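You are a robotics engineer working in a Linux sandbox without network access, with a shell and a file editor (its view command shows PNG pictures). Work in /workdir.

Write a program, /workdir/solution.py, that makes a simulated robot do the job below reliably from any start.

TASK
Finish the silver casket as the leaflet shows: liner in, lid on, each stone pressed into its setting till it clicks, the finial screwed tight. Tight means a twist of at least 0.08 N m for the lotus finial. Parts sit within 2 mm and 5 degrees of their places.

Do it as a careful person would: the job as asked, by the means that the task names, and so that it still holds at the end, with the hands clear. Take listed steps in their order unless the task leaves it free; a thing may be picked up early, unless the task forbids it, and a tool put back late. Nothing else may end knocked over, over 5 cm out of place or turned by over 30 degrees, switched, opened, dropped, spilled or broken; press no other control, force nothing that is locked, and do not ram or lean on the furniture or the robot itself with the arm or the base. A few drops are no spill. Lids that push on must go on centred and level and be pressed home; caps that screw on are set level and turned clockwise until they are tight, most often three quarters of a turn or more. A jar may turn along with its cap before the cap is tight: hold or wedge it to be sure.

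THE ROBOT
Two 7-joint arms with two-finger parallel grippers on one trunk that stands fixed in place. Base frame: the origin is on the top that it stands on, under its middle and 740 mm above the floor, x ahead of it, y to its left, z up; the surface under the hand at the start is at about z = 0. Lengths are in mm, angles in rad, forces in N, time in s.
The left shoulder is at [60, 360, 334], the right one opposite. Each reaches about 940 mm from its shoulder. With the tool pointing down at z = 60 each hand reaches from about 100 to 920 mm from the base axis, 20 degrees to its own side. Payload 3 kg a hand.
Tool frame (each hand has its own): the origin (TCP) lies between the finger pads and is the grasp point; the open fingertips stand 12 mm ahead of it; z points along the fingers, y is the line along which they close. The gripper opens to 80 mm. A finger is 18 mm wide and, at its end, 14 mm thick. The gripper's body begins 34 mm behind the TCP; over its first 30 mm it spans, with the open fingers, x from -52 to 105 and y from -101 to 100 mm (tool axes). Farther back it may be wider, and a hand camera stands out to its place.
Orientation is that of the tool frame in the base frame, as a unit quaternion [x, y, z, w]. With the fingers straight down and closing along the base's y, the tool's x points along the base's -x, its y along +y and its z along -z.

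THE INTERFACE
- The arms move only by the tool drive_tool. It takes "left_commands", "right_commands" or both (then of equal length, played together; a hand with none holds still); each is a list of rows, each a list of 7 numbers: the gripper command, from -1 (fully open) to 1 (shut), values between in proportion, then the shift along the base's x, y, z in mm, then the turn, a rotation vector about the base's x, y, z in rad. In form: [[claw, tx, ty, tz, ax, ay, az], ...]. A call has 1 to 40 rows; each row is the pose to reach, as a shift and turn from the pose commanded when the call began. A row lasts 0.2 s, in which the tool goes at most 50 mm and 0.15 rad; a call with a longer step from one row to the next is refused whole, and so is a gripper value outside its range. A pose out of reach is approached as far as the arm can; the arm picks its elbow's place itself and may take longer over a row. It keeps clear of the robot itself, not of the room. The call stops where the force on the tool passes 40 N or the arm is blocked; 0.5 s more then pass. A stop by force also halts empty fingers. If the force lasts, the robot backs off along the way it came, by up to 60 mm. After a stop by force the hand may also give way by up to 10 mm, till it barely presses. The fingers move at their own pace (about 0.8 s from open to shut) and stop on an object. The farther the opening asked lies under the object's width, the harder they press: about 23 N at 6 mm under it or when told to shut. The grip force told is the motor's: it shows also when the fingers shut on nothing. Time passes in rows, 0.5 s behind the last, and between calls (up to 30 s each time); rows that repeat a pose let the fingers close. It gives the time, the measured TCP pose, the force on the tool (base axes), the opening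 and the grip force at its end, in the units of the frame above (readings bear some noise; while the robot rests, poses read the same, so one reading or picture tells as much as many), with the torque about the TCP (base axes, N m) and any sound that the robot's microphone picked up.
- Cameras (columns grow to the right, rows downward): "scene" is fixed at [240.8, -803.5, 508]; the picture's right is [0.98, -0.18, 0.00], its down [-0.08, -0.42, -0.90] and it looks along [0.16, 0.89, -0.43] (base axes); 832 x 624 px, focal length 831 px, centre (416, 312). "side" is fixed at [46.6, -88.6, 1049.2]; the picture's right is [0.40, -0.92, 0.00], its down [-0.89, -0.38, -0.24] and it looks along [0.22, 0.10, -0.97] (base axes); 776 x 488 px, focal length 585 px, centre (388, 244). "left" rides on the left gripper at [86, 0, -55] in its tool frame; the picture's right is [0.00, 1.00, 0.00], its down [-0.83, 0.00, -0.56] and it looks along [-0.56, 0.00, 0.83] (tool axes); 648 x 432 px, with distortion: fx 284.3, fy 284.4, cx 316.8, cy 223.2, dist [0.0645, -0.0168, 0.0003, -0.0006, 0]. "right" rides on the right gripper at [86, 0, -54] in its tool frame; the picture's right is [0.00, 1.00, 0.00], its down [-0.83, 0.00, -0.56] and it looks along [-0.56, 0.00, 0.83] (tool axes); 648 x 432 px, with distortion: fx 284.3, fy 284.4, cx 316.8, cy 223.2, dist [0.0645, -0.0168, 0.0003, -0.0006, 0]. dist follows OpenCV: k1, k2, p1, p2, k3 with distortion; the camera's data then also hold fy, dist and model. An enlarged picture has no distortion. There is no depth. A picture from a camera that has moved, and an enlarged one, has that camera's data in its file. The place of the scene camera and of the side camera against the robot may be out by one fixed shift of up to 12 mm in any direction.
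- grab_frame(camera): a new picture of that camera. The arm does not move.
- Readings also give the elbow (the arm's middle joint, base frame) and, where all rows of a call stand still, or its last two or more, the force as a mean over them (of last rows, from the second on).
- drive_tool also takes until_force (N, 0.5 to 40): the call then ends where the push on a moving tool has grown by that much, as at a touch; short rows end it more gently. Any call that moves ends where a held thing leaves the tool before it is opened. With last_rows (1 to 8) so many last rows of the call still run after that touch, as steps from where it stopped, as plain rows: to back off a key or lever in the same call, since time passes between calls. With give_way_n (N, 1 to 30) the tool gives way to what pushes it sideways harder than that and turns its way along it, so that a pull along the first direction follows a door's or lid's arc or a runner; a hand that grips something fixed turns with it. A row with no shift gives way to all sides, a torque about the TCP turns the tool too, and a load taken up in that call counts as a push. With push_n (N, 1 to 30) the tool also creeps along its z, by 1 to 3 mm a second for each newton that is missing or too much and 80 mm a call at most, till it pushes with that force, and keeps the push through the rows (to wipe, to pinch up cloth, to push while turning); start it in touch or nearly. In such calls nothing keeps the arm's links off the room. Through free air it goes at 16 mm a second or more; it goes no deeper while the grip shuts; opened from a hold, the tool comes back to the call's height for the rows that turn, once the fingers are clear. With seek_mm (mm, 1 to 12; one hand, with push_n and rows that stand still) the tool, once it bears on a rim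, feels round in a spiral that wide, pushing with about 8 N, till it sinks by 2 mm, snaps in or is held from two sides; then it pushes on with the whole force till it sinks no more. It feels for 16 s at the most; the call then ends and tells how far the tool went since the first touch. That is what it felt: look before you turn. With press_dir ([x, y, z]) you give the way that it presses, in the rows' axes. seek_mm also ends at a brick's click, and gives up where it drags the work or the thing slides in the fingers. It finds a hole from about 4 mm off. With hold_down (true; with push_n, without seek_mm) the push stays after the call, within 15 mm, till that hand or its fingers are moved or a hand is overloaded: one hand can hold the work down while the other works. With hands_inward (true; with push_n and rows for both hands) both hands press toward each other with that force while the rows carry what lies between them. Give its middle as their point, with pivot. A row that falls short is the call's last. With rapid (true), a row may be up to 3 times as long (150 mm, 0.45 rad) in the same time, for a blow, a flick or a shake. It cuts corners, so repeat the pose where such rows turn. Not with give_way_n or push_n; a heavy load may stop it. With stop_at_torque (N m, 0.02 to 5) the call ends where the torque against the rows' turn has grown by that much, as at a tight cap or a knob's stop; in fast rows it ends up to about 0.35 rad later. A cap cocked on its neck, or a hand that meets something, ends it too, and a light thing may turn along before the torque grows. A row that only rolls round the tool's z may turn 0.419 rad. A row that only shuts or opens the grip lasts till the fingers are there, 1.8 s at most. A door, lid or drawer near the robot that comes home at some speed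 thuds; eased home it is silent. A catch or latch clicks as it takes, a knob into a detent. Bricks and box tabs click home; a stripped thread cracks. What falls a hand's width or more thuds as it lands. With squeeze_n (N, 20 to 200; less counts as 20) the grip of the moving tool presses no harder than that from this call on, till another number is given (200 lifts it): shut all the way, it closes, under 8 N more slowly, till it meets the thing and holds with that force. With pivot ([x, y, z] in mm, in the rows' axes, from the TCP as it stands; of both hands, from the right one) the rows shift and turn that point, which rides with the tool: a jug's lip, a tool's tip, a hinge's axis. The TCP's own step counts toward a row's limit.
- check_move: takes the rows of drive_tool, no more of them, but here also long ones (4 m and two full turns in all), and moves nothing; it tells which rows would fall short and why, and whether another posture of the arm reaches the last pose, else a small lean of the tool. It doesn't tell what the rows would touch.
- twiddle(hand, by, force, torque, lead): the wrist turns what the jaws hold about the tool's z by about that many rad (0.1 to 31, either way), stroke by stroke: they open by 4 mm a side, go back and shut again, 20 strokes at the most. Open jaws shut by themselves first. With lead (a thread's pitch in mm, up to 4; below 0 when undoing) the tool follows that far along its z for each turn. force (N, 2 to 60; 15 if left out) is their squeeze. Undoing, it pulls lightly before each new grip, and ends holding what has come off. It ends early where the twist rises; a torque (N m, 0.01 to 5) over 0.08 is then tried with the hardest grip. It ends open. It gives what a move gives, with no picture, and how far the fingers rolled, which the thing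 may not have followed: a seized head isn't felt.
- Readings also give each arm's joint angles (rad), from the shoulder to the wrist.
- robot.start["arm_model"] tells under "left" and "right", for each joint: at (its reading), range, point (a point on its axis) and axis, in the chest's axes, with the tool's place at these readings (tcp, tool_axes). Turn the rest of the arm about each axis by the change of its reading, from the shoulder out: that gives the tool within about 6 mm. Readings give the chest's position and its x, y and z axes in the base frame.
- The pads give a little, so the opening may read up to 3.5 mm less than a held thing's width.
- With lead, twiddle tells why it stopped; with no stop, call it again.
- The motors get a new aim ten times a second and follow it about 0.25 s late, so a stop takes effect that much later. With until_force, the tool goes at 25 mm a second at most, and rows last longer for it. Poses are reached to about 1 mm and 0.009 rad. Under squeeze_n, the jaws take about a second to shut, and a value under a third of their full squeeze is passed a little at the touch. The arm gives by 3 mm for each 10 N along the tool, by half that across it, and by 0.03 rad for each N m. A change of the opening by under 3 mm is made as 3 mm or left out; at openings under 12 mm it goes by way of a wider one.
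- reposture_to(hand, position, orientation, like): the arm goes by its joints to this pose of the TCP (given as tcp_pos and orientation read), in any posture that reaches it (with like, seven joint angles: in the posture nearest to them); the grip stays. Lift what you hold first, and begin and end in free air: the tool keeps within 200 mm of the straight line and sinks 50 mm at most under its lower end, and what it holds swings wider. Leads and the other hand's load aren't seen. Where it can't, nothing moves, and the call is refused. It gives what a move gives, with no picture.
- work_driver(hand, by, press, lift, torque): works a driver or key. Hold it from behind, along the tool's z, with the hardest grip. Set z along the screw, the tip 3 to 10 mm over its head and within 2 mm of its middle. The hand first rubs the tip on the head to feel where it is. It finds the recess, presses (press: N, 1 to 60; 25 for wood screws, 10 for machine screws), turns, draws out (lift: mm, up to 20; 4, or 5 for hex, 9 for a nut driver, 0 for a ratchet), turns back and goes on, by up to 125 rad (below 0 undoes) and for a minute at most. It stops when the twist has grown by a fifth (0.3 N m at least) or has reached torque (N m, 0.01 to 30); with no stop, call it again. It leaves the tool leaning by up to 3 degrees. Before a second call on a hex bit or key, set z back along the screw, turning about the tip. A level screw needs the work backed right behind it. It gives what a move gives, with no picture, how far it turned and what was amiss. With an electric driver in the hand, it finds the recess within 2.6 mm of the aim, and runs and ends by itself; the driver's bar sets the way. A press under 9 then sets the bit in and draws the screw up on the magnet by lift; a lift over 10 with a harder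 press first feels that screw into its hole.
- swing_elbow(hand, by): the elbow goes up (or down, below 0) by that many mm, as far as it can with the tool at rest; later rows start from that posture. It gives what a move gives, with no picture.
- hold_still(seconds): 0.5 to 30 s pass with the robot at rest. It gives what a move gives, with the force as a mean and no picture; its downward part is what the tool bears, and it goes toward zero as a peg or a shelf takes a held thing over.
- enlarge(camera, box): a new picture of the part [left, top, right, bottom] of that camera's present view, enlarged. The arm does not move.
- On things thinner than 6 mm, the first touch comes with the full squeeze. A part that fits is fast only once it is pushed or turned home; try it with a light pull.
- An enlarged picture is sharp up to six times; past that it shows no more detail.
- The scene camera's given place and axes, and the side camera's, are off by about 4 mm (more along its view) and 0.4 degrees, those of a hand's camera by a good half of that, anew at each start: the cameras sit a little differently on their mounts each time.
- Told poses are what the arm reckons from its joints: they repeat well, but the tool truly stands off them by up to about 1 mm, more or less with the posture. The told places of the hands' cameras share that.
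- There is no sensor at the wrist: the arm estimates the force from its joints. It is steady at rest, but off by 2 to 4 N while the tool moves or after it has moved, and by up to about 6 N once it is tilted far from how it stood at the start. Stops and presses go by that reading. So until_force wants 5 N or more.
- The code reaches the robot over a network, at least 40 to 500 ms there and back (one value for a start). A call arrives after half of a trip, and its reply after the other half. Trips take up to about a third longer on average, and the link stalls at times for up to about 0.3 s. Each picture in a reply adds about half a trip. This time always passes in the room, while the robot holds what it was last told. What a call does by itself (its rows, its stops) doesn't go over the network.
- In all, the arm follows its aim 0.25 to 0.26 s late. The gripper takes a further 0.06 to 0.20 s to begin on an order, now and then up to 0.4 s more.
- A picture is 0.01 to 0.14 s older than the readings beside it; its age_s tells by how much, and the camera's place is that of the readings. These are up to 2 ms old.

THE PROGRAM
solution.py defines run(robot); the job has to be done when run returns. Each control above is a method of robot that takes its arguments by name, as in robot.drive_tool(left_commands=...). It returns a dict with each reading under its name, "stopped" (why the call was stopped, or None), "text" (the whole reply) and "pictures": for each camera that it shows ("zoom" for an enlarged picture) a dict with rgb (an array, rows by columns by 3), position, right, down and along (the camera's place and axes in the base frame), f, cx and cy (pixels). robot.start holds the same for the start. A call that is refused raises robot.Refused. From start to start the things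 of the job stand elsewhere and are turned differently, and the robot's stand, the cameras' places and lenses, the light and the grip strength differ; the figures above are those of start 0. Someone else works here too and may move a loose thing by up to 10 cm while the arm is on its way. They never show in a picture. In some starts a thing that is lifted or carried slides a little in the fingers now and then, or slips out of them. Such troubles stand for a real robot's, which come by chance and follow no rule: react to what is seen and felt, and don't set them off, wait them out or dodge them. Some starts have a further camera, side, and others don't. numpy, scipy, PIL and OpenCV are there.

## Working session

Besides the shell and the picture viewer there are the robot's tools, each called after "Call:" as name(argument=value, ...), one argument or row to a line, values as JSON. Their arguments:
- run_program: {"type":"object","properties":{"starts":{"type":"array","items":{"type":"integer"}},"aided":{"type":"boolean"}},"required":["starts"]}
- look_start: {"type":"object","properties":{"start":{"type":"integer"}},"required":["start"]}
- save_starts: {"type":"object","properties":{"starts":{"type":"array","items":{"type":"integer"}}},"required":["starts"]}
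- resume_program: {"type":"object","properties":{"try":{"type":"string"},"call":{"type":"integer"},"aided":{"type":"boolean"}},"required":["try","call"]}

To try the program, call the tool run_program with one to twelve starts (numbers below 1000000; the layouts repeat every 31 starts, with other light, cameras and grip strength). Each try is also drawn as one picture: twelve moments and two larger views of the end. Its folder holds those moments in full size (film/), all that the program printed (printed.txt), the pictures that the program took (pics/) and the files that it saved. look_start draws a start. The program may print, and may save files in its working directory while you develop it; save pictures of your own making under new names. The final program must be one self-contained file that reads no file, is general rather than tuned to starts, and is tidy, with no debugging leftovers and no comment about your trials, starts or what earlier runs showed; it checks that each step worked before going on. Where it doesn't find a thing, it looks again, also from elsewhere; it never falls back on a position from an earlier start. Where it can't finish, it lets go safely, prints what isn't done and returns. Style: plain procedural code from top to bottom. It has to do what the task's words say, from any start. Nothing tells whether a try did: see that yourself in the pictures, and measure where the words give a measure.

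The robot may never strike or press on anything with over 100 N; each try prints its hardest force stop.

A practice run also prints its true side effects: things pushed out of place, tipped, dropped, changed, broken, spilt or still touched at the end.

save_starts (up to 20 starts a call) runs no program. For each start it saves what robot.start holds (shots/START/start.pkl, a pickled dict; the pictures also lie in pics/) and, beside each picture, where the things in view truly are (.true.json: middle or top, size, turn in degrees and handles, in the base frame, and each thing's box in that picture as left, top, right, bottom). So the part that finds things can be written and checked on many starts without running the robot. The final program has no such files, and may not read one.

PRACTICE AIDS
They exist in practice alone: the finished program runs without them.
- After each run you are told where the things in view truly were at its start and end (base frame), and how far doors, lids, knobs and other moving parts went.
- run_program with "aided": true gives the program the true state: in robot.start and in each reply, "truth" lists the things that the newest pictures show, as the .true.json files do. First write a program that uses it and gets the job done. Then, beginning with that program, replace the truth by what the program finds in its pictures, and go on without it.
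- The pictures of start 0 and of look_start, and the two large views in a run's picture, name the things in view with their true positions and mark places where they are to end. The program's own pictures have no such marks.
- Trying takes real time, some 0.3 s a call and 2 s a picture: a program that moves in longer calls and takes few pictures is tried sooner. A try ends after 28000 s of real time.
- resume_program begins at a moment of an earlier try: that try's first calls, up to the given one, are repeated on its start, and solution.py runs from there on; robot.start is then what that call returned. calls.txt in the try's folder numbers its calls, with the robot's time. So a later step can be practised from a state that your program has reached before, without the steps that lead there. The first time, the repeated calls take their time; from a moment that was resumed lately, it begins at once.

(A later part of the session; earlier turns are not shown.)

Call:
run_program(
  starts=[206,207,208,209,210,211,212,213],
)

```text
start 206: the program ran to its end; ended at 1393 s after 878 calls; force stops 0; side effects: none; picture: runs/060_start206/film.png
truly, at the start (base frame, mm): velvet liner middle [164.0, 190.0, 14.0], turned 70.0 degrees; casket lid middle [401.0, 262.0, 16.0], turned -52.0 degrees; oval turquoise middle [301.0, 136.0, 6.0], turned -155.0 degrees; oval turquoise middle [123.0, -46.0, 6.0], turned -37.0 degrees; square amethyst middle [112.0, -136.0, 5.0], turned 14.0 degrees; square amethyst middle [142.0, 70.0, 5.0], turned -143.0 degrees; round garnet middle [256.0, -291.0, 5.0], turned 108.0 degrees; round garnet middle [318.0, -274.0, 5.0], turned -90.0 degrees; round garnet middle [141.0, -4.0, 5.0], turned 175.0 degrees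; round garnet middle [88.0, -94.0, 5.0], turned -163.0 degrees; lotus finial middle [218.0, -306.0, 11.0], turned -75.0 degrees; leaflet middle [542.0, -43.0, 133.0], turned -89.0 degrees; leaflet middle [564.0, -560.0, 133.0], turned -90.0 degrees; teal-stone link middle [353.0, -392.0, 25.0], turned -90.0 degrees; teal-stone link middle [293.0, -392.0, 25.0], turned -90.0 degrees; link rest middle [290.0, -392.0, 7.0], turned -90.0 degrees
truly, at the end (base frame, mm): velvet liner middle [263.0, 10.0, 30.0], turned -90.0 degrees; casket lid middle [263.0, 9.0, 62.0], turned 91.0 degrees; oval turquoise middle [263.0, 40.0, 62.0], turned 91.0 degrees; oval turquoise middle [264.0, -22.0, 62.0], turned -89.0 degrees; square amethyst middle [291.0, 10.0, 61.0], turned 91.0 degrees; square amethyst middle [235.0, 9.0, 61.0], turned -179.0 degrees; round garnet middle [293.0, -36.0, 61.0], turned -171.0 degrees; round garnet middle [235.0, -37.0, 61.0], turned -151.0 degrees; round garnet middle [292.0, 56.0, 61.0], turned 173.0 degrees; round garnet middle [234.0, 55.0, 61.0], turned -145.0 degrees; lotus finial middle [263.0, 9.0, 87.0], turned 124.0 degrees; teal-stone link middle [353.0, -392.0, 25.0], turned -90.0 degrees; teal-stone link middle [293.0, -392.0, 25.0], turned -90.0 degrees; leaflet middle [542.0, -43.0, 133.0], turned -89.0 degrees

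start 207: the program ran to its end; ended at 1299 s after 844 calls; force stops 0; side effects: none; picture: runs/060_start207/film.png
truly, at the start (base frame, mm): velvet liner middle [379.0, 175.0, 14.0], turned 174.0 degrees; casket lid middle [386.0, 377.0, 16.0], turned -22.0 degrees; oval turquoise middle [383.0, -224.0, 6.0], turned -108.0 degrees; oval turquoise middle [35.0, -107.0, 6.0], turned -131.0 degrees; square amethyst middle [123.0, 101.0, 5.0], turned -18.0 degrees; square amethyst middle [427.0, -211.0, 5.0], turned 148.0 degrees; round garnet middle [374.0, 70.0, 5.0], turned 33.0 degrees; round garnet middle [377.0, -118.0, 13.0], turned 68.0 degrees; round garnet middle [292.0, -263.0, 5.0], turned -131.0 degrees; round garnet middle [173.0, -2.0, 5.0], turned -140.0 degrees; lotus finial middle [173.0, -250.0, 11.0], turned -130.0 degrees; leaflet middle [564.0, -510.0, 133.0], turned -90.0 degrees; leaflet middle [578.0, 19.0, 133.0], turned -95.0 degrees; teal-stone link middle [353.0, -342.0, 25.0], turned -90.0 degrees; teal-stone link middle [293.0, -342.0, 25.0], turned -90.0 degrees; link rest middle [290.0, -342.0, 7.0], turned -90.0 degrees
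truly, at the end (base frame, mm): velvet liner middle [262.0, 60.0, 30.0], turned -90.0 degrees; casket lid middle [263.0, 60.0, 62.0], turned -89.0 degrees; oval turquoise middle [262.0, 91.0, 62.0], turned -89.0 degrees; oval turquoise middle [263.0, 29.0, 62.0], turned 91.0 degrees; square amethyst middle [235.0, 60.0, 61.0], turned -179.0 degrees; square amethyst middle [291.0, 61.0, 61.0], turned -89.0 degrees; round garnet middle [291.0, 107.0, 61.0], turned -117.0 degrees; round garnet middle [292.0, 15.0, 61.0], turned -90.0 degrees; round garnet middle [234.0, 14.0, 61.0], turned 162.0 degrees; round garnet middle [233.0, 106.0, 61.0], turned -122.0 degrees; lotus finial middle [263.0, 60.0, 87.0], turned 47.0 degrees; teal-stone link middle [353.0, -342.0, 25.0], turned -90.0 degrees; leaflet middle [564.0, -510.0, 133.0], turned -90.0 degrees; teal-stone link middle [293.0, -342.0, 25.0], turned -90.0 degrees

start 208: the program ran to its end; ended at 1350 s after 898 calls; force stops 0; side effects: none; picture: runs/060_start208/film.png
truly, at the start (base frame, mm): velvet liner middle [228.0, 329.0, 14.0], turned -93.0 degrees; casket lid middle [143.0, 490.0, 16.0], turned 170.0 degrees; oval turquoise middle [119.0, 179.0, 6.0], turned -35.0 degrees; oval turquoise middle [163.0, 203.0, 6.0], turned 151.0 degrees; square amethyst middle [382.0, -158.0, 5.0], turned -134.0 degrees; square amethyst middle [150.0, -62.0, 5.0], turned 13.0 degrees; round garnet middle [367.0, 125.0, 5.0], turned 91.0 degrees; round garnet middle [431.0, 167.0, 5.0], turned -101.0 degrees; round garnet middle [399.0, -44.0, 5.0], turned 76.0 degrees; round garnet middle [476.0, -69.0, 5.0], turned -157.0 degrees; lotus finial middle [391.0, 313.0, 11.0],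 turned 85.0 degrees; leaflet middle [560.0, 202.0, 133.0], turned -92.0 degrees; hand file middle [309.0, 684.0, 8.0], turned 8.0 degrees
truly, at the end (base frame, mm): velvet liner middle [262.0, 159.0, 30.0], turned -90.0 degrees; casket lid middle [262.0, 159.0, 62.0], turned 91.0 degrees; oval turquoise middle [263.0, 128.0, 62.0], turned -92.0 degrees; oval turquoise middle [262.0, 190.0, 62.0], turned 87.0 degrees; square amethyst middle [290.0, 159.0, 61.0], turned 1.0 degrees; square amethyst middle [234.0, 159.0, 61.0], turned 91.0 degrees; round garnet middle [292.0, 113.0, 61.0], turned 127.0 degrees; round garnet middle [234.0, 113.0, 61.0], turned 94.0 degrees; round garnet middle [233.0, 205.0, 61.0], turned 36.0 degrees; round garnet middle [291.0, 205.0, 61.0], turned -145.0 degrees; lotus finial middle [262.0, 159.0, 87.0], turned 57.0 degrees; leaflet middle [560.0, 202.0, 133.0], turned -92.0 degrees; leaflet middle [564.0, -410.0, 133.0], turned -90.0 degrees; teal-stone link middle [353.0, -242.0, 25.0], turned -90.0 degrees; teal-stone link middle [293.0, -242.0, 25.0], turned -90.0 degrees

start 209: the program ran to its end; ended at 1553 s after 1059 calls; force stops 0; side effects: none; picture: runs/060_start209/film.png
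truly, at the start (base frame, mm): velvet liner middle [315.0, 245.0, 14.0], turned 173.0 degrees; casket lid middle [235.0, 357.0, 16.0], turned 13.0 degrees; oval turquoise middle [254.0, -193.0, 14.0], turned -156.0 degrees; oval turquoise middle [130.0, -173.0, 6.0], turned -7.0 degrees; square amethyst middle [185.0, -237.0, 5.0], turned 60.0 degrees; square amethyst middle [403.0, 67.0, 5.0], turned 12.0 degrees; round garnet middle [424.0, 30.0, 5.0], turned 151.0 degrees; round garnet middle [401.0, -32.0, 5.0], turned 23.0 degrees; round garnet middle [313.0, -115.0, 13.0], turned -141.0 degrees; round garnet middle [375.0, 24.0, 5.0], turned -160.0 degrees; lotus finial middle [166.0, -54.0, 11.0], turned 152.0 degrees; leaflet middle [566.0, 20.0, 133.0], turned -88.0 degrees; teal-stone link middle [353.0, -342.0, 25.0], turned -90.0 degrees; leaflet middle [564.0, -510.0, 133.0], turned -90.0 degrees; teal-stone link middle [293.0, -342.0, 25.0], turned -90.0 degrees; silver casket middle [263.0, 60.0, 32.0], turned -90.0 degrees
truly, at the end (base frame, mm): velvet liner middle [264.0, 59.0, 30.0], turned -90.0 degrees; casket lid middle [264.0, 59.0, 62.0], turned -89.0 degrees; oval turquoise middle [264.0, 28.0, 62.0], turned -90.0 degrees; oval turquoise middle [263.0, 90.0, 62.0], turned 90.0 degrees; square amethyst middle [292.0, 60.0, 61.0], turned 1.0 degrees; square amethyst middle [236.0, 59.0, 61.0], turned -180.0 degrees; round garnet middle [234.0, 105.0, 61.0], turned -52.0 degrees; round garnet middle [292.0, 106.0, 61.0], turned 22.0 degrees; round garnet middle [235.0, 13.0, 61.0], turned 151.0 degrees; round garnet middle [293.0, 14.0, 61.0], turned -29.0 degrees; lotus finial middle [264.0, 59.0, 87.0], turned 116.0 degrees; teal-stone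 link middle [353.0, -342.0, 25.0], turned -90.0 degrees; leaflet middle [564.0, -510.0, 133.0], turned -90.0 degrees; teal-stone link middle [293.0, -342.0, 25.0], turned -90.0 degrees

start 210: the program ran to its end; ended at 1610 s after 902 calls; force stops 0; side effects: none; picture: runs/060_start210/film.png
truly, at the start (base frame, mm): velvet liner middle [126.0, 75.0, 14.0], turned -172.0 degrees; casket lid middle [339.0, 240.0, 16.0], turned -178.0 degrees; oval turquoise middle [203.0, 206.0, 6.0], turned -6.0 degrees; oval turquoise middle [354.0, 27.0, 6.0], turned 112.0 degrees; square amethyst middle [390.0, -60.0, 5.0], turned -173.0 degrees; square amethyst middle [187.0, -230.0, 5.0], turned 91.0 degrees; round garnet middle [350.0, 161.0, 5.0], turned 176.0 degrees; round garnet middle [240.0, 186.0, 5.0], turned 158.0 degrees; round garnet middle [125.0, -22.0, 5.0], turned 144.0 degrees; round garnet middle [354.0, -262.0, 5.0], turned 7.0 degrees; lotus finial middle [391.0, -175.0, 11.0], turned -20.0 degrees; leaflet middle [547.0, 3.0, 133.0], turned -86.0 degrees; leaflet middle [594.0, 730.0, 133.0], turned -90.0 degrees; sorting board middle [283.0, -125.0, 4.0], turned -90.0 degrees; teal-stone link middle [353.0, -342.0, 25.0], turned -90.0 degrees; hand file middle [309.0, 584.0, 8.0], turned 8.0 degrees
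truly, at the end (base frame, mm): velvet liner middle [264.0, 60.0, 30.0], turned 90.0 degrees; casket lid middle [263.0, 60.0, 62.0], turned 90.0 degrees; oval turquoise middle [263.0, 91.0, 62.0], turned -90.0 degrees; oval turquoise middle [263.0, 29.0, 62.0], turned 87.0 degrees; square amethyst middle [235.0, 60.0, 61.0], turned 0.0 degrees; square amethyst middle [291.0, 60.0, 61.0], turned -90.0 degrees; round garnet middle [292.0, 14.0, 61.0], turned 172.0 degrees; round garnet middle [234.0, 14.0, 61.0], turned 147.0 degrees; round garnet middle [234.0, 106.0, 61.0], turned 146.0 degrees; round garnet middle [292.0, 106.0, 61.0], turned 108.0 degrees; lotus finial middle [263.0, 60.0, 87.0], turned 3.0 degrees; teal-stone link middle [353.0, -342.0, 25.0], turned -90.0 degrees; leaflet middle [564.0, -510.0, 133.0], turned -90.0 degrees; teal-stone link middle [293.0, -342.0, 25.0], turned -90.0 degrees

start 211: the program ran to its end; ended at 1292 s after 863 calls; force stops 0; side effects: none; picture: runs/060_start211/film.png
truly, at the start (base frame, mm): velvet liner middle [401.0, 204.0, 14.0], turned -93.0 degrees; casket lid middle [322.0, 333.0, 16.0], turned 180.0 degrees; oval turquoise middle [213.0, 290.0, 6.0], turned -113.0 degrees; oval turquoise middle [424.0, 95.0, 6.0], turned -167.0 degrees; square amethyst middle [360.0, 112.0, 5.0], turned 155.0 degrees; square amethyst middle [93.0, -113.0, 5.0], turned 81.0 degrees; round garnet middle [26.0, 91.0, 5.0], turned 37.0 degrees; round garnet middle [150.0, 130.0, 5.0], turned -116.0 degrees; round garnet middle [354.0, 80.0, 5.0], turned 33.0 degrees; round garnet middle [352.0, -138.0, 5.0], turned -96.0 degrees; lotus finial middle [240.0, -96.0, 19.0], turned 165.0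 degrees; leaflet middle [583.0, 240.0, 133.0], turned -91.0 degrees; sorting board middle [283.0, -25.0, 4.0], turned -90.0 degrees; silver casket middle [263.0, 160.0, 32.0], turned -90.0 degrees; hand file middle [309.0, 684.0, 8.0], turned 8.0 degrees
truly, at the end (base frame, mm): velvet liner middle [262.0, 159.0, 30.0], turned 90.0 degrees; casket lid middle [262.0, 160.0, 62.0], turned 91.0 degrees; oval turquoise middle [262.0, 191.0, 62.0], turned 91.0 degrees; oval turquoise middle [263.0, 129.0, 62.0], turned -89.0 degrees; square amethyst middle [290.0, 160.0, 61.0], turned -179.0 degrees; square amethyst middle [234.0, 159.0, 61.0], turned 1.0 degrees; round garnet middle [233.0, 205.0, 61.0], turned 31.0 degrees; round garnet middle [291.0, 206.0, 61.0], turned 77.0 degrees; round garnet middle [234.0, 113.0, 61.0], turned -27.0 degrees; round garnet middle [292.0, 114.0, 61.0], turned -84.0 degrees; lotus finial middle [262.0, 160.0, 87.0], turned 106.0 degrees; leaflet middle [583.0, 240.0, 133.0], turned -91.0 degrees; leaflet middle [564.0, -410.0, 133.0], turned -90.0 degrees; teal-stone link middle [353.0, -242.0, 25.0], turned -90.0 degrees; teal-stone link middle [293.0, -242.0, 25.0], turned -90.0 degrees

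start 212: the program ran to its end; ended at 1860 s after 1239 calls; force stops 0; side effects: none; picture: runs/060_start212/film.png
truly, at the start (base frame, mm): velvet liner middle [103.0, 109.0, 14.0], turned 64.0 degrees; casket lid middle [250.0, 366.0, 16.0], turned 0.0 degrees; oval turquoise middle [419.0, -135.0, 6.0], turned -147.0 degrees; oval turquoise middle [393.0, -13.0, 6.0], turned -20.0 degrees; square amethyst middle [418.0, 25.0, 5.0], turned 50.0 degrees; round garnet middle [186.0, -216.0, 5.0], turned 72.0 degrees; round garnet middle [337.0, -236.0, 5.0], turned -15.0 degrees; round garnet middle [263.0, -139.0, 13.0], turned -88.0 degrees; round garnet middle [375.0, 123.0, 5.0], turned 88.0 degrees; lotus finial middle [139.0, -59.0, 10.0], turned 122.0 degrees; leaflet middle [575.0, 160.0, 133.0], turned -97.0 degrees; teal-stone link middle [353.0, -342.0, 25.0], turned -90.0 degrees; teal-stone link middle [293.0, -342.0, 25.0], turned -90.0 degrees; leaflet middle [564.0, -510.0, 133.0], turned -90.0 degrees; link rest middle [290.0, -342.0, 7.0], turned -90.0 degrees; teal-stone link middle [233.0, -342.0, 25.0], turned -90.0 degrees
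truly, at the end (base frame, mm): velvet liner middle [263.0, 60.0, 30.0], turned -90.0 degrees; casket lid middle [263.0, 60.0, 62.0], turned 91.0 degrees; oval turquoise middle [263.0, 91.0, 62.0], turned -90.0 degrees; oval turquoise middle [263.0, 29.0, 62.0], turned -92.0 degrees; square amethyst middle [235.0, 59.0, 61.0], turned -89.0 degrees; square amethyst middle [291.0, 60.0, 61.0], turned -179.0 degrees; round garnet middle [233.0, 105.0, 61.0], turned -116.0 degrees; round garnet middle [234.0, 13.0, 61.0], turned -55.0 degrees; round garnet middle [292.0, 14.0, 61.0], turned -137.0 degrees; round garnet middle [291.0, 106.0, 61.0], turned 103.0 degrees; lotus finial middle [263.0, 60.0, 87.0], turned 109.0 degrees; leaflet middle [575.0, 160.0, 133.0], turned -97.0 degrees; teal-stone link middle [353.0, -342.0, 25.0], turned -90.0 degrees; leaflet middle [564.0, -510.0, 133.0], turned -90.0 degrees; teal-stone link middle [293.0, -342.0, 25.0], turned -90.0 degrees

start 213: the program ran to its end; ended at 1621 s after 1014 calls; force stops 0; side effects: none; picture: runs/060_start213/film.png
truly, at the start (base frame, mm): velvet liner middle [270.0, 212.0, 14.0], turned 1.0 degrees; casket lid middle [197.0, 355.0, 16.0], turned -66.0 degrees; oval turquoise middle [411.0, 147.0, 6.0], turned -83.0 degrees; oval turquoise middle [163.0, 45.0, 6.0], turned 110.0 degrees; square amethyst middle [149.0, 197.0, 5.0], turned 158.0 degrees; square amethyst middle [390.0, -268.0, 5.0], turned -178.0 degrees; round garnet middle [369.0, 13.0, 5.0], turned 28.0 degrees; round garnet middle [85.0, 5.0, 5.0], turned 106.0 degrees; round garnet middle [418.0, -53.0, 5.0], turned 51.0 degrees; round garnet middle [242.0, -112.0, 13.0], turned -156.0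 degrees; lotus finial middle [63.0, -126.0, 11.0], turned 75.0 degrees; leaflet middle [593.0, -2.0, 133.0], turned -81.0 degrees; leaflet middle [594.0, 730.0, 133.0], turned -90.0 degrees; hand file middle [309.0, 584.0, 8.0], turned 8.0 degrees
truly, at the end (base frame, mm): velvet liner middle [263.0, 60.0, 30.0], turned -90.0 degrees; casket lid middle [263.0, 60.0, 62.0], turned -89.0 degrees; oval turquoise middle [263.0, 91.0, 62.0], turned 90.0 degrees; oval turquoise middle [264.0, 29.0, 62.0], turned 91.0 degrees; square amethyst middle [235.0, 60.0, 61.0], turned -179.0 degrees; square amethyst middle [291.0, 61.0, 61.0], turned -180.0 degrees; round garnet middle [235.0, 14.0, 61.0], turned 68.0 degrees; round garnet middle [293.0, 15.0, 61.0], turned 113.0 degrees; round garnet middle [234.0, 106.0, 61.0], turned 168.0 degrees; round garnet middle [292.0, 107.0, 61.0], turned -66.0 degrees; lotus finial middle [263.0, 60.0, 87.0], turned 84.0 degrees; teal-stone link middle [353.0, -342.0, 25.0], turned -90.0 degrees; leaflet middle [564.0, -510.0, 133.0], turned -90.0 degrees; teal-stone link middle [293.0, -342.0, 25.0], turned -90.0 degrees
```

```bash
cd /workdir; cat runs/060*/printed.txt; ls runs | tail -70 | tr '\n' ' '; grep -h -A1 "in hand turquoise" runs/04[79]*/trace.txt runs/05[16]*/trace.txt | grep -v '^--' | cut -c1-160 | head -150; sed -n 1,45p dev/src/80_assemble.py
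```

```text
045_start51 045_start52 045_start53 045_start54 045_start55 045_start56 045_start57 046_start49 046_start51 046_start52 046_start54 046_start56 046_start57 047_start60 047_start61 047_start62 047_start63 047_start64 047_start65 047_start66 047_start67 048_start67 049_start68 049_start69 049_start70 049_start71 049_start72 049_start73 049_start74 049_start76 050_start73 051_start77 051_start78 051_start79 051_start80 051_start81 051_start82 051_start83 051_start84 052_start83 053_start83 054_start83 055_start83 056_start106 056_start121 056_start85 056_start86 056_start87 056_start88 056_start89 056_start91 057_start66 057_start79 058_start49 058_start57 058_start79 059_start200 059_start201 059_start202 059_start203 059_start204 059_start205 060_start206 060_start207 060_start208 060_start209 060_start210 060_start211 060_start212 060_start213 [292] in hand turquoise slid -0.85
[303] stone down (0, 0, 0) [ 0.59 -0.5   3.18] [ 0.3 -2.3  6.7]
[470] in hand turquoise slid -0.66
[477] stone down (0, 0, 0) [0.52 0.23 1.18] [ 2.  -0.1  2. ]
[595] in hand turquoise slid 1.11
[606] stone down (0, 0, 0) [-0.6  -0.01  1.93] [-1.7  0.7  3.6]
[420] in hand turquoise slid 0.67
[428] stone down (0, 0, 0) [0.05 0.35 1.2 ] [-1.   1.4  4.8]
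[620] in hand turquoise slid 0.57
[626] stone down (0, 0, 0) [ 0.24 -0.09  1.62] [ 0.3 -0.1  1.9]
[483] in hand turquoise slid 0.03
[491] stone down (0, 0, 0) [-0.84 -0.58  1.99] [-3.2 -1.5  2.4]
[558] in hand turquoise slid 0.18
[569] stone down (0, 0, 0) [-0.62  0.03  1.49] [ 0.  -0.1  0.4]
[400] in hand turquoise slid 0.67
[414] stone down (0, 0, 0) [-0.   -0.17  1.41] [-0.3 -0.3  1.6]
[510] in hand turquoise slid 0.53
[520] stone down (0, 0, 0) [0.75 0.05 1.42] [1.4 0.4 1.6]
[402] in hand turquoise slid 1.09
[413] stone down (0, 0, 0) [-0.51 -0.15  1.37] [0.9 0.  3.1]
[574] in hand turquoise slid 0.87
[581] stone down (0, 0, 0) [-0.28 -0.11  1.63] [0.4 0.8 0.4]
[425] in hand turquoise slid -0.38
[433] stone down (0, 0, 0) [0.   0.19 1.61] [ 0.6 -0.8  2.8]
[604] in hand turquoise slid 0.43
[618] stone down (0, 0, 0) [ 0.32 -0.3   1.68] [-0.6 -2.7  3.2]
[362] in hand turquoise slid 0.36
[373] stone down (0, 0, 0) [-0.08  0.43  1.66] [0.9 0.8 4.1]
[456] in hand turquoise slid -0.09
[468] stone down (0, 0, 0) [-0.43  0.35  1.41] [-1.1 -0.1  0.6]
[301] in hand turquoise slid -0.71
[312] stone down (0, 0, 0) [0.52 0.16 2.03] [ 2.1 -4.5  0.9]
[400] in hand turquoise slid 1.37
[412] stone down (0, 0, 0) [-0.09  0.42  0.84] [0.  0.4 0.5]
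[462] in hand turquoise slid 0.21
[474] stone down (0, 0, 0) [-0.08  0.32  1.65] [ 1.4 -0.3  1.7]
[790] in hand turquoise slid -0.16
[806] stone down (0, 0, 0) [0.16 0.34 3.32] [-1.3  1.8  4.6]
[1018] in hand turquoise slid 0.22
[1032] stone down (0, 0, 0) [0.63 0.09 1.93] [-0.3  0.6  3.3]
[423] in hand turquoise slid 1.35
[435] stone down (0, 0, 0) [0.69 0.7  2.8 ] [ 0.1 -1.4  5.9]
[591] in hand turquoise slid 0.47
[603] stone down (0, 0, 0) [-0.31 -0.05  1.41] [-0.9  1.4  2.5]
[327] in hand turquoise slid 1.4
[334] stone down (0, 0, 0) [-0.27 -0.28  1.75] [-2.9 -1.9  2.5]
[409] in hand turquoise slid 0.34
[417] stone down (0, 0, 0) [-0.37  0.28  1.55] [-1.2 -1.3  2.6]
[258] in hand turquoise slid -0.43
[269] stone down (0, 0, 0) [0.22 0.74 1.54] [1.1 1.2 2.3]
[355] in hand turquoise slid 0.47
[366] stone down (0, 0, 0) [ 0.39 -0.11  1.43] [3.9 0.6 3.3]
[594] in hand turquoise slid 0.3
[607] stone down (0, 0, 0) [-0.42  0.01  0.97] [-0.6 -0.3  1.9]
[751] in hand turquoise slid -0.3
[764] stone down (0, 0, 0) [-0.08 -0.54  1.12] [-0.2 -1.   2.8]
[355] in hand turquoise slid 0.27
[368] stone down (0, 0, 0) [ 0.35 -0.09  1.09] [-1.2 -2.   1.2]
[517] in hand turquoise slid 0.15
[524] stone down (0, 0, 0) [-0.    0.03  3.89] [-1.4  2.   8.1]
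[700] in hand turquoise slid 1.08
[713] stone down (0, 0, 0) [-0.02  0.39  1.81] [-1.3 -0.1  6.2]
[385] in hand turquoise slid -0.47
[397] stone down (0, 0, 0) [ 0.1  -0.07  1.82] [ 2.5 -1.   0.7]
[512] in hand turquoise slid -1.2
[523] stone down (0, 0, 0) [-0.06  0.46  1.55] [-0.6  0.1  3.1]
[338] in hand turquoise slid 0.41
[346] stone down (0, 0, 0) [-0.2   0.43  1.49] [ 0.5  0.4 -1.4]
[464] in hand turquoise slid 1.17
[476] stone down (0, 0, 0) [-0.27 -0.28  2.  ] [-0.9 -0.2  1.8]
[533] in hand turquoise turned 4.49 slid -0.79
[533] ways down [(-2.9, 332, 182), (-2.9, 388, 172), (-2.9, 388, 172), (-2.9, 388, 172)] 4
[702] in hand turquoise turned 1.11 slid -0.32
[713] stone down (0, 0, 0) [-0.01  0.01  1.44] [-1.1 -0.7  3.3]
[811] in hand turquoise turned 0.91 slid 0.08
[822] stone down (0, 0, 0) [-0.4  -0.2   1.57] [-2.8 -1.   3.4]
[290] in hand turquoise turned 10.68 slid 1.0
[290] ways down [(-3.1, 332, 232), (-2.7, 306, 282), (-2.6, 306, 282), (-2.6, 306, 282)] 4
[354] in hand turquoise turned 0.76 slid 1.84
[354] ways down [(-2.9, 332, 232), (-2.5, 306, 282), (-2.5, 306, 282), (-2.5, 306, 282)] 4
[405] in hand turquoise turned 1.06 slid 0.91
[417] stone down (0, 0, 0) [-0.54 -0.49  1.29] [-0.2  0.6  1. ]
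[512] in hand turquoise turned 0.63 slid 0.26
[515]   swivel left drive_tool [264.1  29.3  80.4] [ 1.    0.13  0.02  2.75 -0.01  0.27 -0.55]
[353] in hand turquoise turned 1.49 slid 0.89
[365] stone down (0, 0, 0) [-0.36 -0.22  1.55] [-0.1  0.   1.2]
[422] in hand turquoise turned 1.83 slid 0.57
[433] stone down (0, 0, 0) [0.08 0.04 1.89] [-0.9  0.   3.9]
[560] in hand turquoise turned 13.44 slid 0.4
[560] ways down [(-2.3, 320, 242), (-1.6, 58, 146), (-1.6, 58, 146), (-1.6, 58, 146)] 4
[625] in hand turquoise turned 1.74 slid 0.47
[636] stone down (0, 0, 0) [-0.25 -0.2   1.2 ] [-0.6  0.8  1.2]
[748] in hand turquoise turned 1.11 slid 1.18
[759] stone down (0, 0, 0) [-0.3  -0.33  1.58] [-0.1 -0.8  3.6]
[291] in hand turquoise turned 1.4 slid -0.78
[302] stone down (0, 0, 0) [0.41 0.36 1.63] [-1.   0.4  0.2]
[443] in hand turquoise turned 1.13 slid 0.03
[454] stone down (0, 0, 0) [-0.44 -0.3   1.16] [ 0.1 -0.8  1.7]
[384] in hand turquoise turned 1.95 slid 0.89
[396] stone down (0, 0, 0) [-1.03 -0.47  1.45] [-1.8 -0.5  1.1]
[561] in hand turquoise turned 10.24 slid -0.49
[561] ways down [(-2.6, 276, -174), (-2.6, 276, -174), (-2.6, 276, -174), (-1.5, 54, -148)] 4
[624] in hand turquoise turned 1.12 slid 0.04
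[637] stone down (0, 0, 0) [-0.1   0.44  1.64] [ 0.8 -0.2  1.4]
[467] in hand turquoise turned 1.71 slid 0.17
[480] stone down (0, 0, 0) [0.32 0.61 1.64] [1.2 2.5 3.4]
[572] in hand turquoise turned 0.65 slid -0.42
[586] stone down (0, 0, 0) [ 0.81 -0.34  1.97] [3.  1.  2.9]
[371] in hand turquoise turned 1.32 slid -0.51
[382] stone down (0, 0, 0) [0.19 0.37 1.4 ] [ 1.1 -0.5 -0.3]
[464] in hand turquoise turned 0.89 slid -0.22
[475] stone down (0, 0, 0) [ 0.47 -0.13  1.74] [-0.9  0.2  1.9]
[265] in hand turquoise turned 0.44 slid 0.2
[276] stone down (0, 0, 0) [ 0.38 -0.03  1.74] [-0.6 -0.2 -0.4]
[386] in hand turquoise turned 0.74 slid 0.52
[395] stone down (0, 0, 0) [0.69 0.31 1.81] [ 1.4 -0.6  1.7]
[794] in hand turquoise turned 35.82 slid -0.59
[794] ways down [(-2.9, 414, 700), (-2.8, 400, 646), (-2.7, 400, 646), (-2.7, 400, 646)] 4
[901] in hand turquoise turned 0.79 slid -0.18
[914] stone down (0, 0, 0) [0.11 0.38 1.31] [-0.6 -0.3  1. ]
[1134] in hand turquoise turned 28.98 slid -1.4
[1134] ways down [(-2.6, 446, 680), (-2.5, 398, 650), (-2.5, 398, 650), (-2.5, 398, 650)] 4
[1491] in hand turquoise turned 0.48 slid -0.11
[1494]   swivel left drive_tool [262.  428.8  81. ] [ 0.76  0.27 -1.36  2.88 -2.22 -0.34 -3.05]
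[377] in hand turquoise turned 1.3 slid -0.33
[388] stone down (0, 0, 0) [-0.07 -0.07  1.66] [0.5 0.3 0.6]
[479] in hand turquoise turned 2.26 slid 0.67
[491] stone down (0, 0, 0) [-0.29 -0.07  1.93] [-1.3  0.5  3.8]
[261] in hand turquoise turned 1.28 slid -0.21
[272] stone down (0, 0, 0) [ 0.49 -0.15  0.96] [ 0.9 -0.4  1.1]
[400] in hand turquoise turned 1.0 slid -0.52
[412] stone down (0, 0, 0) [0.16 0.1  2.98] [ 1.1 -1.   6.1]
[389] in hand turquoise turned 0.9 slid 0.37
[404] stone down (0, 0, 0) [-0.51 -0.47  1.79] [-0.7 -1.1  2.9]
[513] in hand turquoise turned 0.83 slid -0.06
[528] stone down (0, 0, 0) [-0.54  0.53  1.78] [-0.1 -0.7  3.5]
[372] in hand turquoise turned 0.73 slid 0.28
[386] stone down (0, 0, 0) [-0.26  0.63  3.41] [ 0.3 -2.4  4.9]
[487] in hand turquoise turned 0.92 slid 0.19
[502] stone down (0, 0, 0) [ 0.79 -0.31  1.8 ] [-0.7  0.3  1.4]
[341] in hand turquoise turned 0.91 slid 0.71
[353] stone down (0, 0, 0) [-0.14 -0.04  1.65] [ 0.3 -1.8  2.6]
[480] in hand turquoise turned 1.66 slid 0.86
[488] stone down (0, 0, 0) [-0.23  0.08  1.29] [-0.8 -0.8  1.9]
[285] in hand turquoise turned 1.21 slid -1.45
[297] stone down (0, 0, 0) [-0.99 -0.33  3.66] [-0.2 -2.1  6. ]
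[424] in hand turquoise turned 0.96 slid 0.47
[436] stone down (0, 0, 0) [ 0.61 -0.27  1.4 ] [-0.2 -1.   1.4]
# ---------------------------------------------------------------- putting the parts in their places

def held_pose(hand, part, hold):
    """Where the held part now sits in the hand; None if it has slid or turned too far to be set like that."""
    kind = part["kind"]
    view = view_of(hand, dict(part, pose=tool(hand) @ hold))
    expected = view["tool"] @ hold
    if kind in STONES:
        dump("held", kind, [view], expected, None)  #D
        outline = stone_outline(view, kind, middle(dict(part, pose=expected)))
        if outline is None:
            return None
        rim = -outline["reach"][COMPASS[:, 1].argmin()]             # the picture shows its base uppermost
        slid = (rim - project(view, corners(part, expected))[:, 1].min()) / magnification(view, expected[:3, 3])
        fitted = fit_stone(kind, [view], expected, [0.8, 0.8, 0.4, 0.3, 0.3, 6])[0] if kind == "turquoise" else expected
        trace("in hand", kind, "turned", apart(fitted, expected)[1], "slid", slid)  #D
        return hold if abs(slid) < 1.6 and apart(fitted, expected)[1] < 3.5 else None
    if kind == "finial":
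        T, quality = fit_shape(kind, [view], expected, [1.5, 1.5, 0.1, 0.1, 0.1, 0.1])
        trace("in hand finial", difference(expected, T)[0], quality)  #D
        return hold if quality > 0.25 and apart(T, expected)[0] < 2.2 else None
    T, quality = best_shape(kind, [view], [(expected, [1, 1, 1, 1, 1, 1.5]), (expected, [3, 3, 3, 5, 5, 5])], 0.6)
    good = quality > 0.45 and lean(T) < 7
    trace("in hand", kind, "moved (tool axes)", (inverse(view["tool"]) @ T)[:3, 3] - hold[:3, 3], np.degrees(difference(expected, T)[1]), quality, good)  #D
    return inverse(view["tool"]) @ T if good else None


def aim(hand, part, hold, job):
    """The tool pose that seats the held part."""
    now = tool(hand) @ hold
    goal = shift(*seat(job)[:3, 3]) @ turn(z=heading(seat(job)))
    if part["kind"] in ("garnet", "finial"):
        goal = shift(*goal[:3, 3]) @ turn(z=heading(now))
    else:
        goal = min((goal @ turn(z=by) for by in symmetries(part["kind"])), key=lambda T: apart(T, now)[1])
    if part["kind"] in CORNERS:
        upright = downward(heading(goal) - heading(now) + heading(tool(hand)) + 180, job["tilt"])
        return shift(*goal[:3, 3] - (upright @ hold)[:3, 3]) @ upright
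    return goal @ inverse(hold)


def bring(hand, part, hold, job):
    """Carries the held part over its place and measures both. Gives how it is held there; None if
    it has to be put down again."""
    for _ in range(4):
```

```bash
cd /workdir; ls runs/056_start85 | head -40; ls runs/*/fit_*held_turquoise.pkl | wc -l; cat dev/t_held.py; cat dev/off.py; grep -n "truth" dev/src/*.py | cut -c1-220
```

```text
calls.txt
film
film.png
fit_0093_001_shape_casket.pkl
fit_0112_002_shape_liner.pkl
fit_0139_003_shape_casket.pkl
fit_0139_004_shape_liner.pkl
fit_0174_005_shape_lid.pkl
fit_0215_006_shape_lid.pkl
fit_0239_007_shape_casket.pkl
fit_0239_008_shape_lid.pkl
fit_0255_009_shape_lid.pkl
fit_0279_010_stone_turquoise.pkl
fit_0351_011_stone_turquoise.pkl
fit_0376_012_shape_lid.pkl
fit_0376_013_held_turquoise.pkl
fit_0440_014_stone_turquoise.pkl
fit_0453_015_stone_turquoise.pkl
fit_0478_016_shape_lid.pkl
fit_0478_017_held_turquoise.pkl
fit_0530_018_stone_amethyst.pkl
fit_0542_019_stone_amethyst.pkl
fit_0567_020_shape_lid.pkl
fit_0567_021_held_amethyst.pkl
fit_0633_022_stone_amethyst.pkl
fit_0652_023_stone_amethyst.pkl
fit_0698_024_stone_amethyst.pkl
fit_0725_025_shape_lid.pkl
fit_0725_026_held_amethyst.pkl
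fit_0782_027_stone_garnet.pkl
fit_0811_028_shape_lid.pkl
fit_0811_029_held_garnet.pkl
fit_0886_030_stone_garnet.pkl
fit_0912_031_shape_lid.pkl
fit_0912_032_held_garnet.pkl
fit_0968_033_stone_garnet.pkl
fit_0991_034_shape_lid.pkl
fit_0991_035_held_garnet.pkl
fit_1052_036_stone_garnet.pkl
fit_1079_037_shape_lid.pkl
196
from off import *
import sys
start(7); tiles=[]
for run in sys.argv[1:]:
  print(run)
  for f in sorted(glob.glob('/workdir/runs/%s/fit_*_held_*.pkl'%run)):
    kind,vs,T,sp,tr=fit(f); v=vs[0]
    o=stone_outline(v,kind,apply(T,(0,0,5)))
    if o is None: print('none'); continue
    P=project(v,apply(T,CORNERS[kind])); m=magnification(v,T[:3,3])
    g=(o['reach']-(P@COMPASS.T).max(0))/m
    H=inverse(v['tool'])@T
    print(os.path.basename(f)[4:8],v['hand'][0],kind[:4],'hold',H[:3,3],'near %.2f far %.2f  lat %.2f'%(-g[36],g[12],(g[0]-g[24])/2),'diag near %.2f far %.2f'%((g[42]-g[30])/1.41,(g[6]-g[18])/1.41))
    c=P.mean(0).astype(int); im=draw(v,apply(T,CORNERS[kind])); r=int(11*m)
    im=cv2.getRectSubPix(im,(2*r,2*r),tuple(map(float,c))); im=cv2.resize(im,(160,160),interpolation=cv2.INTER_CUBIC); cv2.putText(im,os.path.basename(f)[4:8],(2,12),0,.45,(0,255,255)); tiles.append(im)
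tiles+=[0*tiles[0]]*(-len(tiles)%8)
cv2.imwrite('/workdir/v/held.png',np.vstack([np.hstack(tiles[i:i+8]) for i in range(0,len(tiles),8)]))
import sol,pickle,time,types,json,glob,os,re,numpy as np,cv2
from sol import *
from vis import sheet
def start(n):
    begin(types.SimpleNamespace(start=pickle.load(open('/workdir/shots/%d/start.pkl'%n,'rb')))); state['offline']=True
def pic(f):
    f=os.path.splitext(f)[0]; c=json.load(open(f+'.json')); c['rgb']=cv2.imread(f+'.png')[:,:,::-1].copy(); return c
def view(f,hand,w):
    state['now']=dict(state['now'],**{hand+'_width':w}); return make_view(hand,pic(f))
def surveyed(n,run='013'):
    start(n); fs=[f for f in sorted(glob.glob('/workdir/runs/%s_start%d/pics/*.png'%(run,n))) if '/000_' not in f and 'zoom' not in f]
    return [view(f,'left' if 'left' in f else 'right',8) for f in fs]
def truth(n):
    out={}
    for f in glob.glob('/workdir/shots/%d/pics/*.true.json'%n):
        for t in json.load(open(f))['things']: out[(t['name'],tuple(t['centre']))]=t
    return list(out.values())
SET=[0,1,3,6,10,11,12,14,19,25,28,30]
K4=np.load('/workdir/dev/k004.npy'); K4T=pose(K4[:3],turn(*K4[3:6])[:3,:3])
def pk(f,hand='right',w=None):
    c=pickle.load(open(f,'rb')); state['now']=dict(state['now'],**{hand+'_width':c['reading'][hand+'_width'] if w is None else w}); return make_view(hand,c)
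def draw(v,P,col=(0,255,0),im=None):
    im=v['rgb'][:,:,::-1].copy() if im is None else im
    for u in project(v,P): cv2.circle(im,(int(round(u[0]*8)),int(round(u[1]*8))),8,col,-1,cv2.LINE_AA,3)
    return im
def scene(n):
    f='/tmp/scene%d.pkl'%n; start(n)
    if not os.path.exists(f):
        vs=surveyed(n); found=read_bench(vs,[]); T=truth(n)
        for p in found:
            if sum(o['kind']==p['kind'] for o in state['parts'])<len(SETTINGS.get(p['kind'],'1')): state['parts'].append(p)
        for p in state['parts']:
            t=min(T,key=lambda t:np.hypot(*(t['centre']-middle(p))[:2]))
            if p['kind'] in STONES and p['kind'] in t['name']: p['pose']=shift(*t['centre'])@turn(z=t['yaw'])@turn(y=t['tilt'])@shift(z=-5)
        pickle.dump((state['parts'],state['ground']),open(f,'wb'))
    state['parts'],state['ground']=pickle.load(open(f,'rb'))
    by=lambda k:[p for p in state['parts'] if p['kind']==k]; casket=by('casket')[0]; lid=by('lid')[0]
    return [dict(kind='liner',host=casket,at=(0,0,16),proud=0,p=by('liner')[0]),dict(kind='lid',host=casket,at=(0,0,46),proud=0,p=lid)]+[dict(kind=k,host=lid,at=(*a,10),proud=1.5,p=p) for k in STONES for a,p in zip(SETTINGS[k],by(k))]+[dict(kind='finial',host=lid,at=(0,0,24),proud=4,p=by('finial')[0])]
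def fit(f):
    kind,vs,T,sp,tr=pickle.load(open(f,'rb'))
    for v in vs: v['log']=np.log(cv2.GaussianBlur(np.asarray(v['rgb'],np.float32),(0,0),.8)+12); v['grain']=np.median(np.linalg.norm(np.diff(v['log'],axis=0),axis=2))
    return kind,vs,T,sp,tr
def kept(run,step,k=0):
    n=int(run.split('start')[1]); start(n%31); now=state['now']
    state.update(pickle.load(open(sorted(glob.glob('/workdir/runs/%s/state_%02d_*.pkl'%(run,step)))[k],'rb'))); state['offline']=True; state['now']=dict(now); map_obstacles()
def ideal(n):
    """scene from the truth"""
    start(n); T=truth(n); by=lambda k:[t for t in T if t['name'].endswith(k)]
    def P(kind,t,h): return dict(kind=kind,score=1,pose=shift(*t['centre'])@turn(z=t['yaw'])@turn(y=t['tilt'])@shift(z=-h))
    board=[P('board',t,4) for t in by('board')]
    c=by('silver casket'); casket=P('casket',c[0],32) if c else dict(kind='casket',score=1,pose=shift(*CASK[n],0)@turn(z=-90))
    casket['set']=True
    parts=[casket]+board+[P('liner',t,14) for t in by('liner')]+[P('lid',t,16) for t in by('lid') if 'casket' in t['name']]+[P(k,t,5) for k in STONES for t in by(k)]+[P('finial',t,17) for t in by('finial')]
    g=1.75*(MAP_X-600)
    for t in by('leaflet'):
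        o=(MAP_X-t['centre'][0]+1j*(MAP_Y-t['centre'][1]))*np.exp(-1j*np.radians(t['yaw']+90))
        g=np.maximum(g,1.75*(o.real+96+3)-5*np.maximum(np.abs(o.imag)-225,0))
    g=g.clip(0,272)+900*(MAP_X>690)
    g=np.max([g,np.clip(1.4*(np.abs(MAP_Y-casket['pose'][1,3])-450),0,210),robot_heights()],0)
    for t in by('link rest'):
        m=footprint(apply(shift(*t['centre'])@turn(z=t['yaw']),block(t['size'][0]/2+2,t['size'][1]/2+2,1))).astype(np.uint8); g=np.maximum(g,16*m+27*cv2.erode(m,disc(10)))
    state['ground']=g.astype(np.float32); state['parts']=parts
    by=lambda k:[p for p in parts if p['kind']==k]; lid=(by('lid')+[dict(kind='lid',pose=casket['pose']@shift(z=46))])[0]
    return [dict(kind='liner',host=casket,at=(0,0,16),proud=0,p=p) for p in by('liner')]+[dict(kind='lid',host=casket,at=(0,0,46),proud=0,p=p) for p in by('lid')]+[dict(kind=k,host=lid,at=(*a,10),proud=1.5,p=p) for k in STONES for a,p in zip(SETTINGS[k],by(k))]+[dict(kind='finial',host=lid,at=(0,0,24),proud=4,p=p) for p in by('finial')]
CASK={0: (263, 10), 1: (263, 60), 2: (263, 60), 3: (213, 110), 4: (263, 60), 5: (213, 10), 6: (263, 110), 7: (263, 110), 8: (263, 60), 9: (263, 60), 10: (213, 60), 12: (263, 260), 13: (213, 10), 14: (263, 60), 15: (263, 10), 16: (263, 60), 17: (263, 60), 18: (213, 110), 19: (263, 110), 20: (263, 10), 21: (263, 60), 22: (263, 160), 23: (263, 60), 24: (263, 60), 26: (263, 60), 27: (263, 60), 28: (263, 460), 29: (263, 60), 30: (213, 10),11:(263,60),25:(263,160)}
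def surv(run,k):
    vs,done=pickle.load(open('/workdir/runs/%s/survey_%d.pkl'%(run,k),'rb'))
    for v in vs: v['log']=np.log(cv2.GaussianBlur(np.asarray(v['rgb'],np.float32),(0,0),.8)+12)
    return vs,done
def lastsurv(run): return max(int(f.split('_')[-1][:-4]) for f in glob.glob('/workdir/runs/%s/survey_*.pkl'%run))
dev/src/30_move.py:8:    if "truth" in reply: state["truth"] = reply["truth"]  #D
dev/src/99_trace.py:8:    near = [t for t in state.get("truth") or [] if part["kind"] in t["name"].split()[-1]]  #D
dev/src/99_trace.py:11:        trace("   truth err", part["kind"], middle(part) - t["centre"], "yaw", (heading(part["pose"]) - t["yaw"] + 45) % 90 - 45, "tilt", t["tilt"])  #D
dev/src/99_trace.py:17:    pickle.dump((kind, [{k: v for k, v in view.items() if k != "log"} for view in views], start, spread, state.get("truth")), open("fit_%04d_%03d_%s_%s.pkl" % (state["now"]["time_s"], state["dumps"
```

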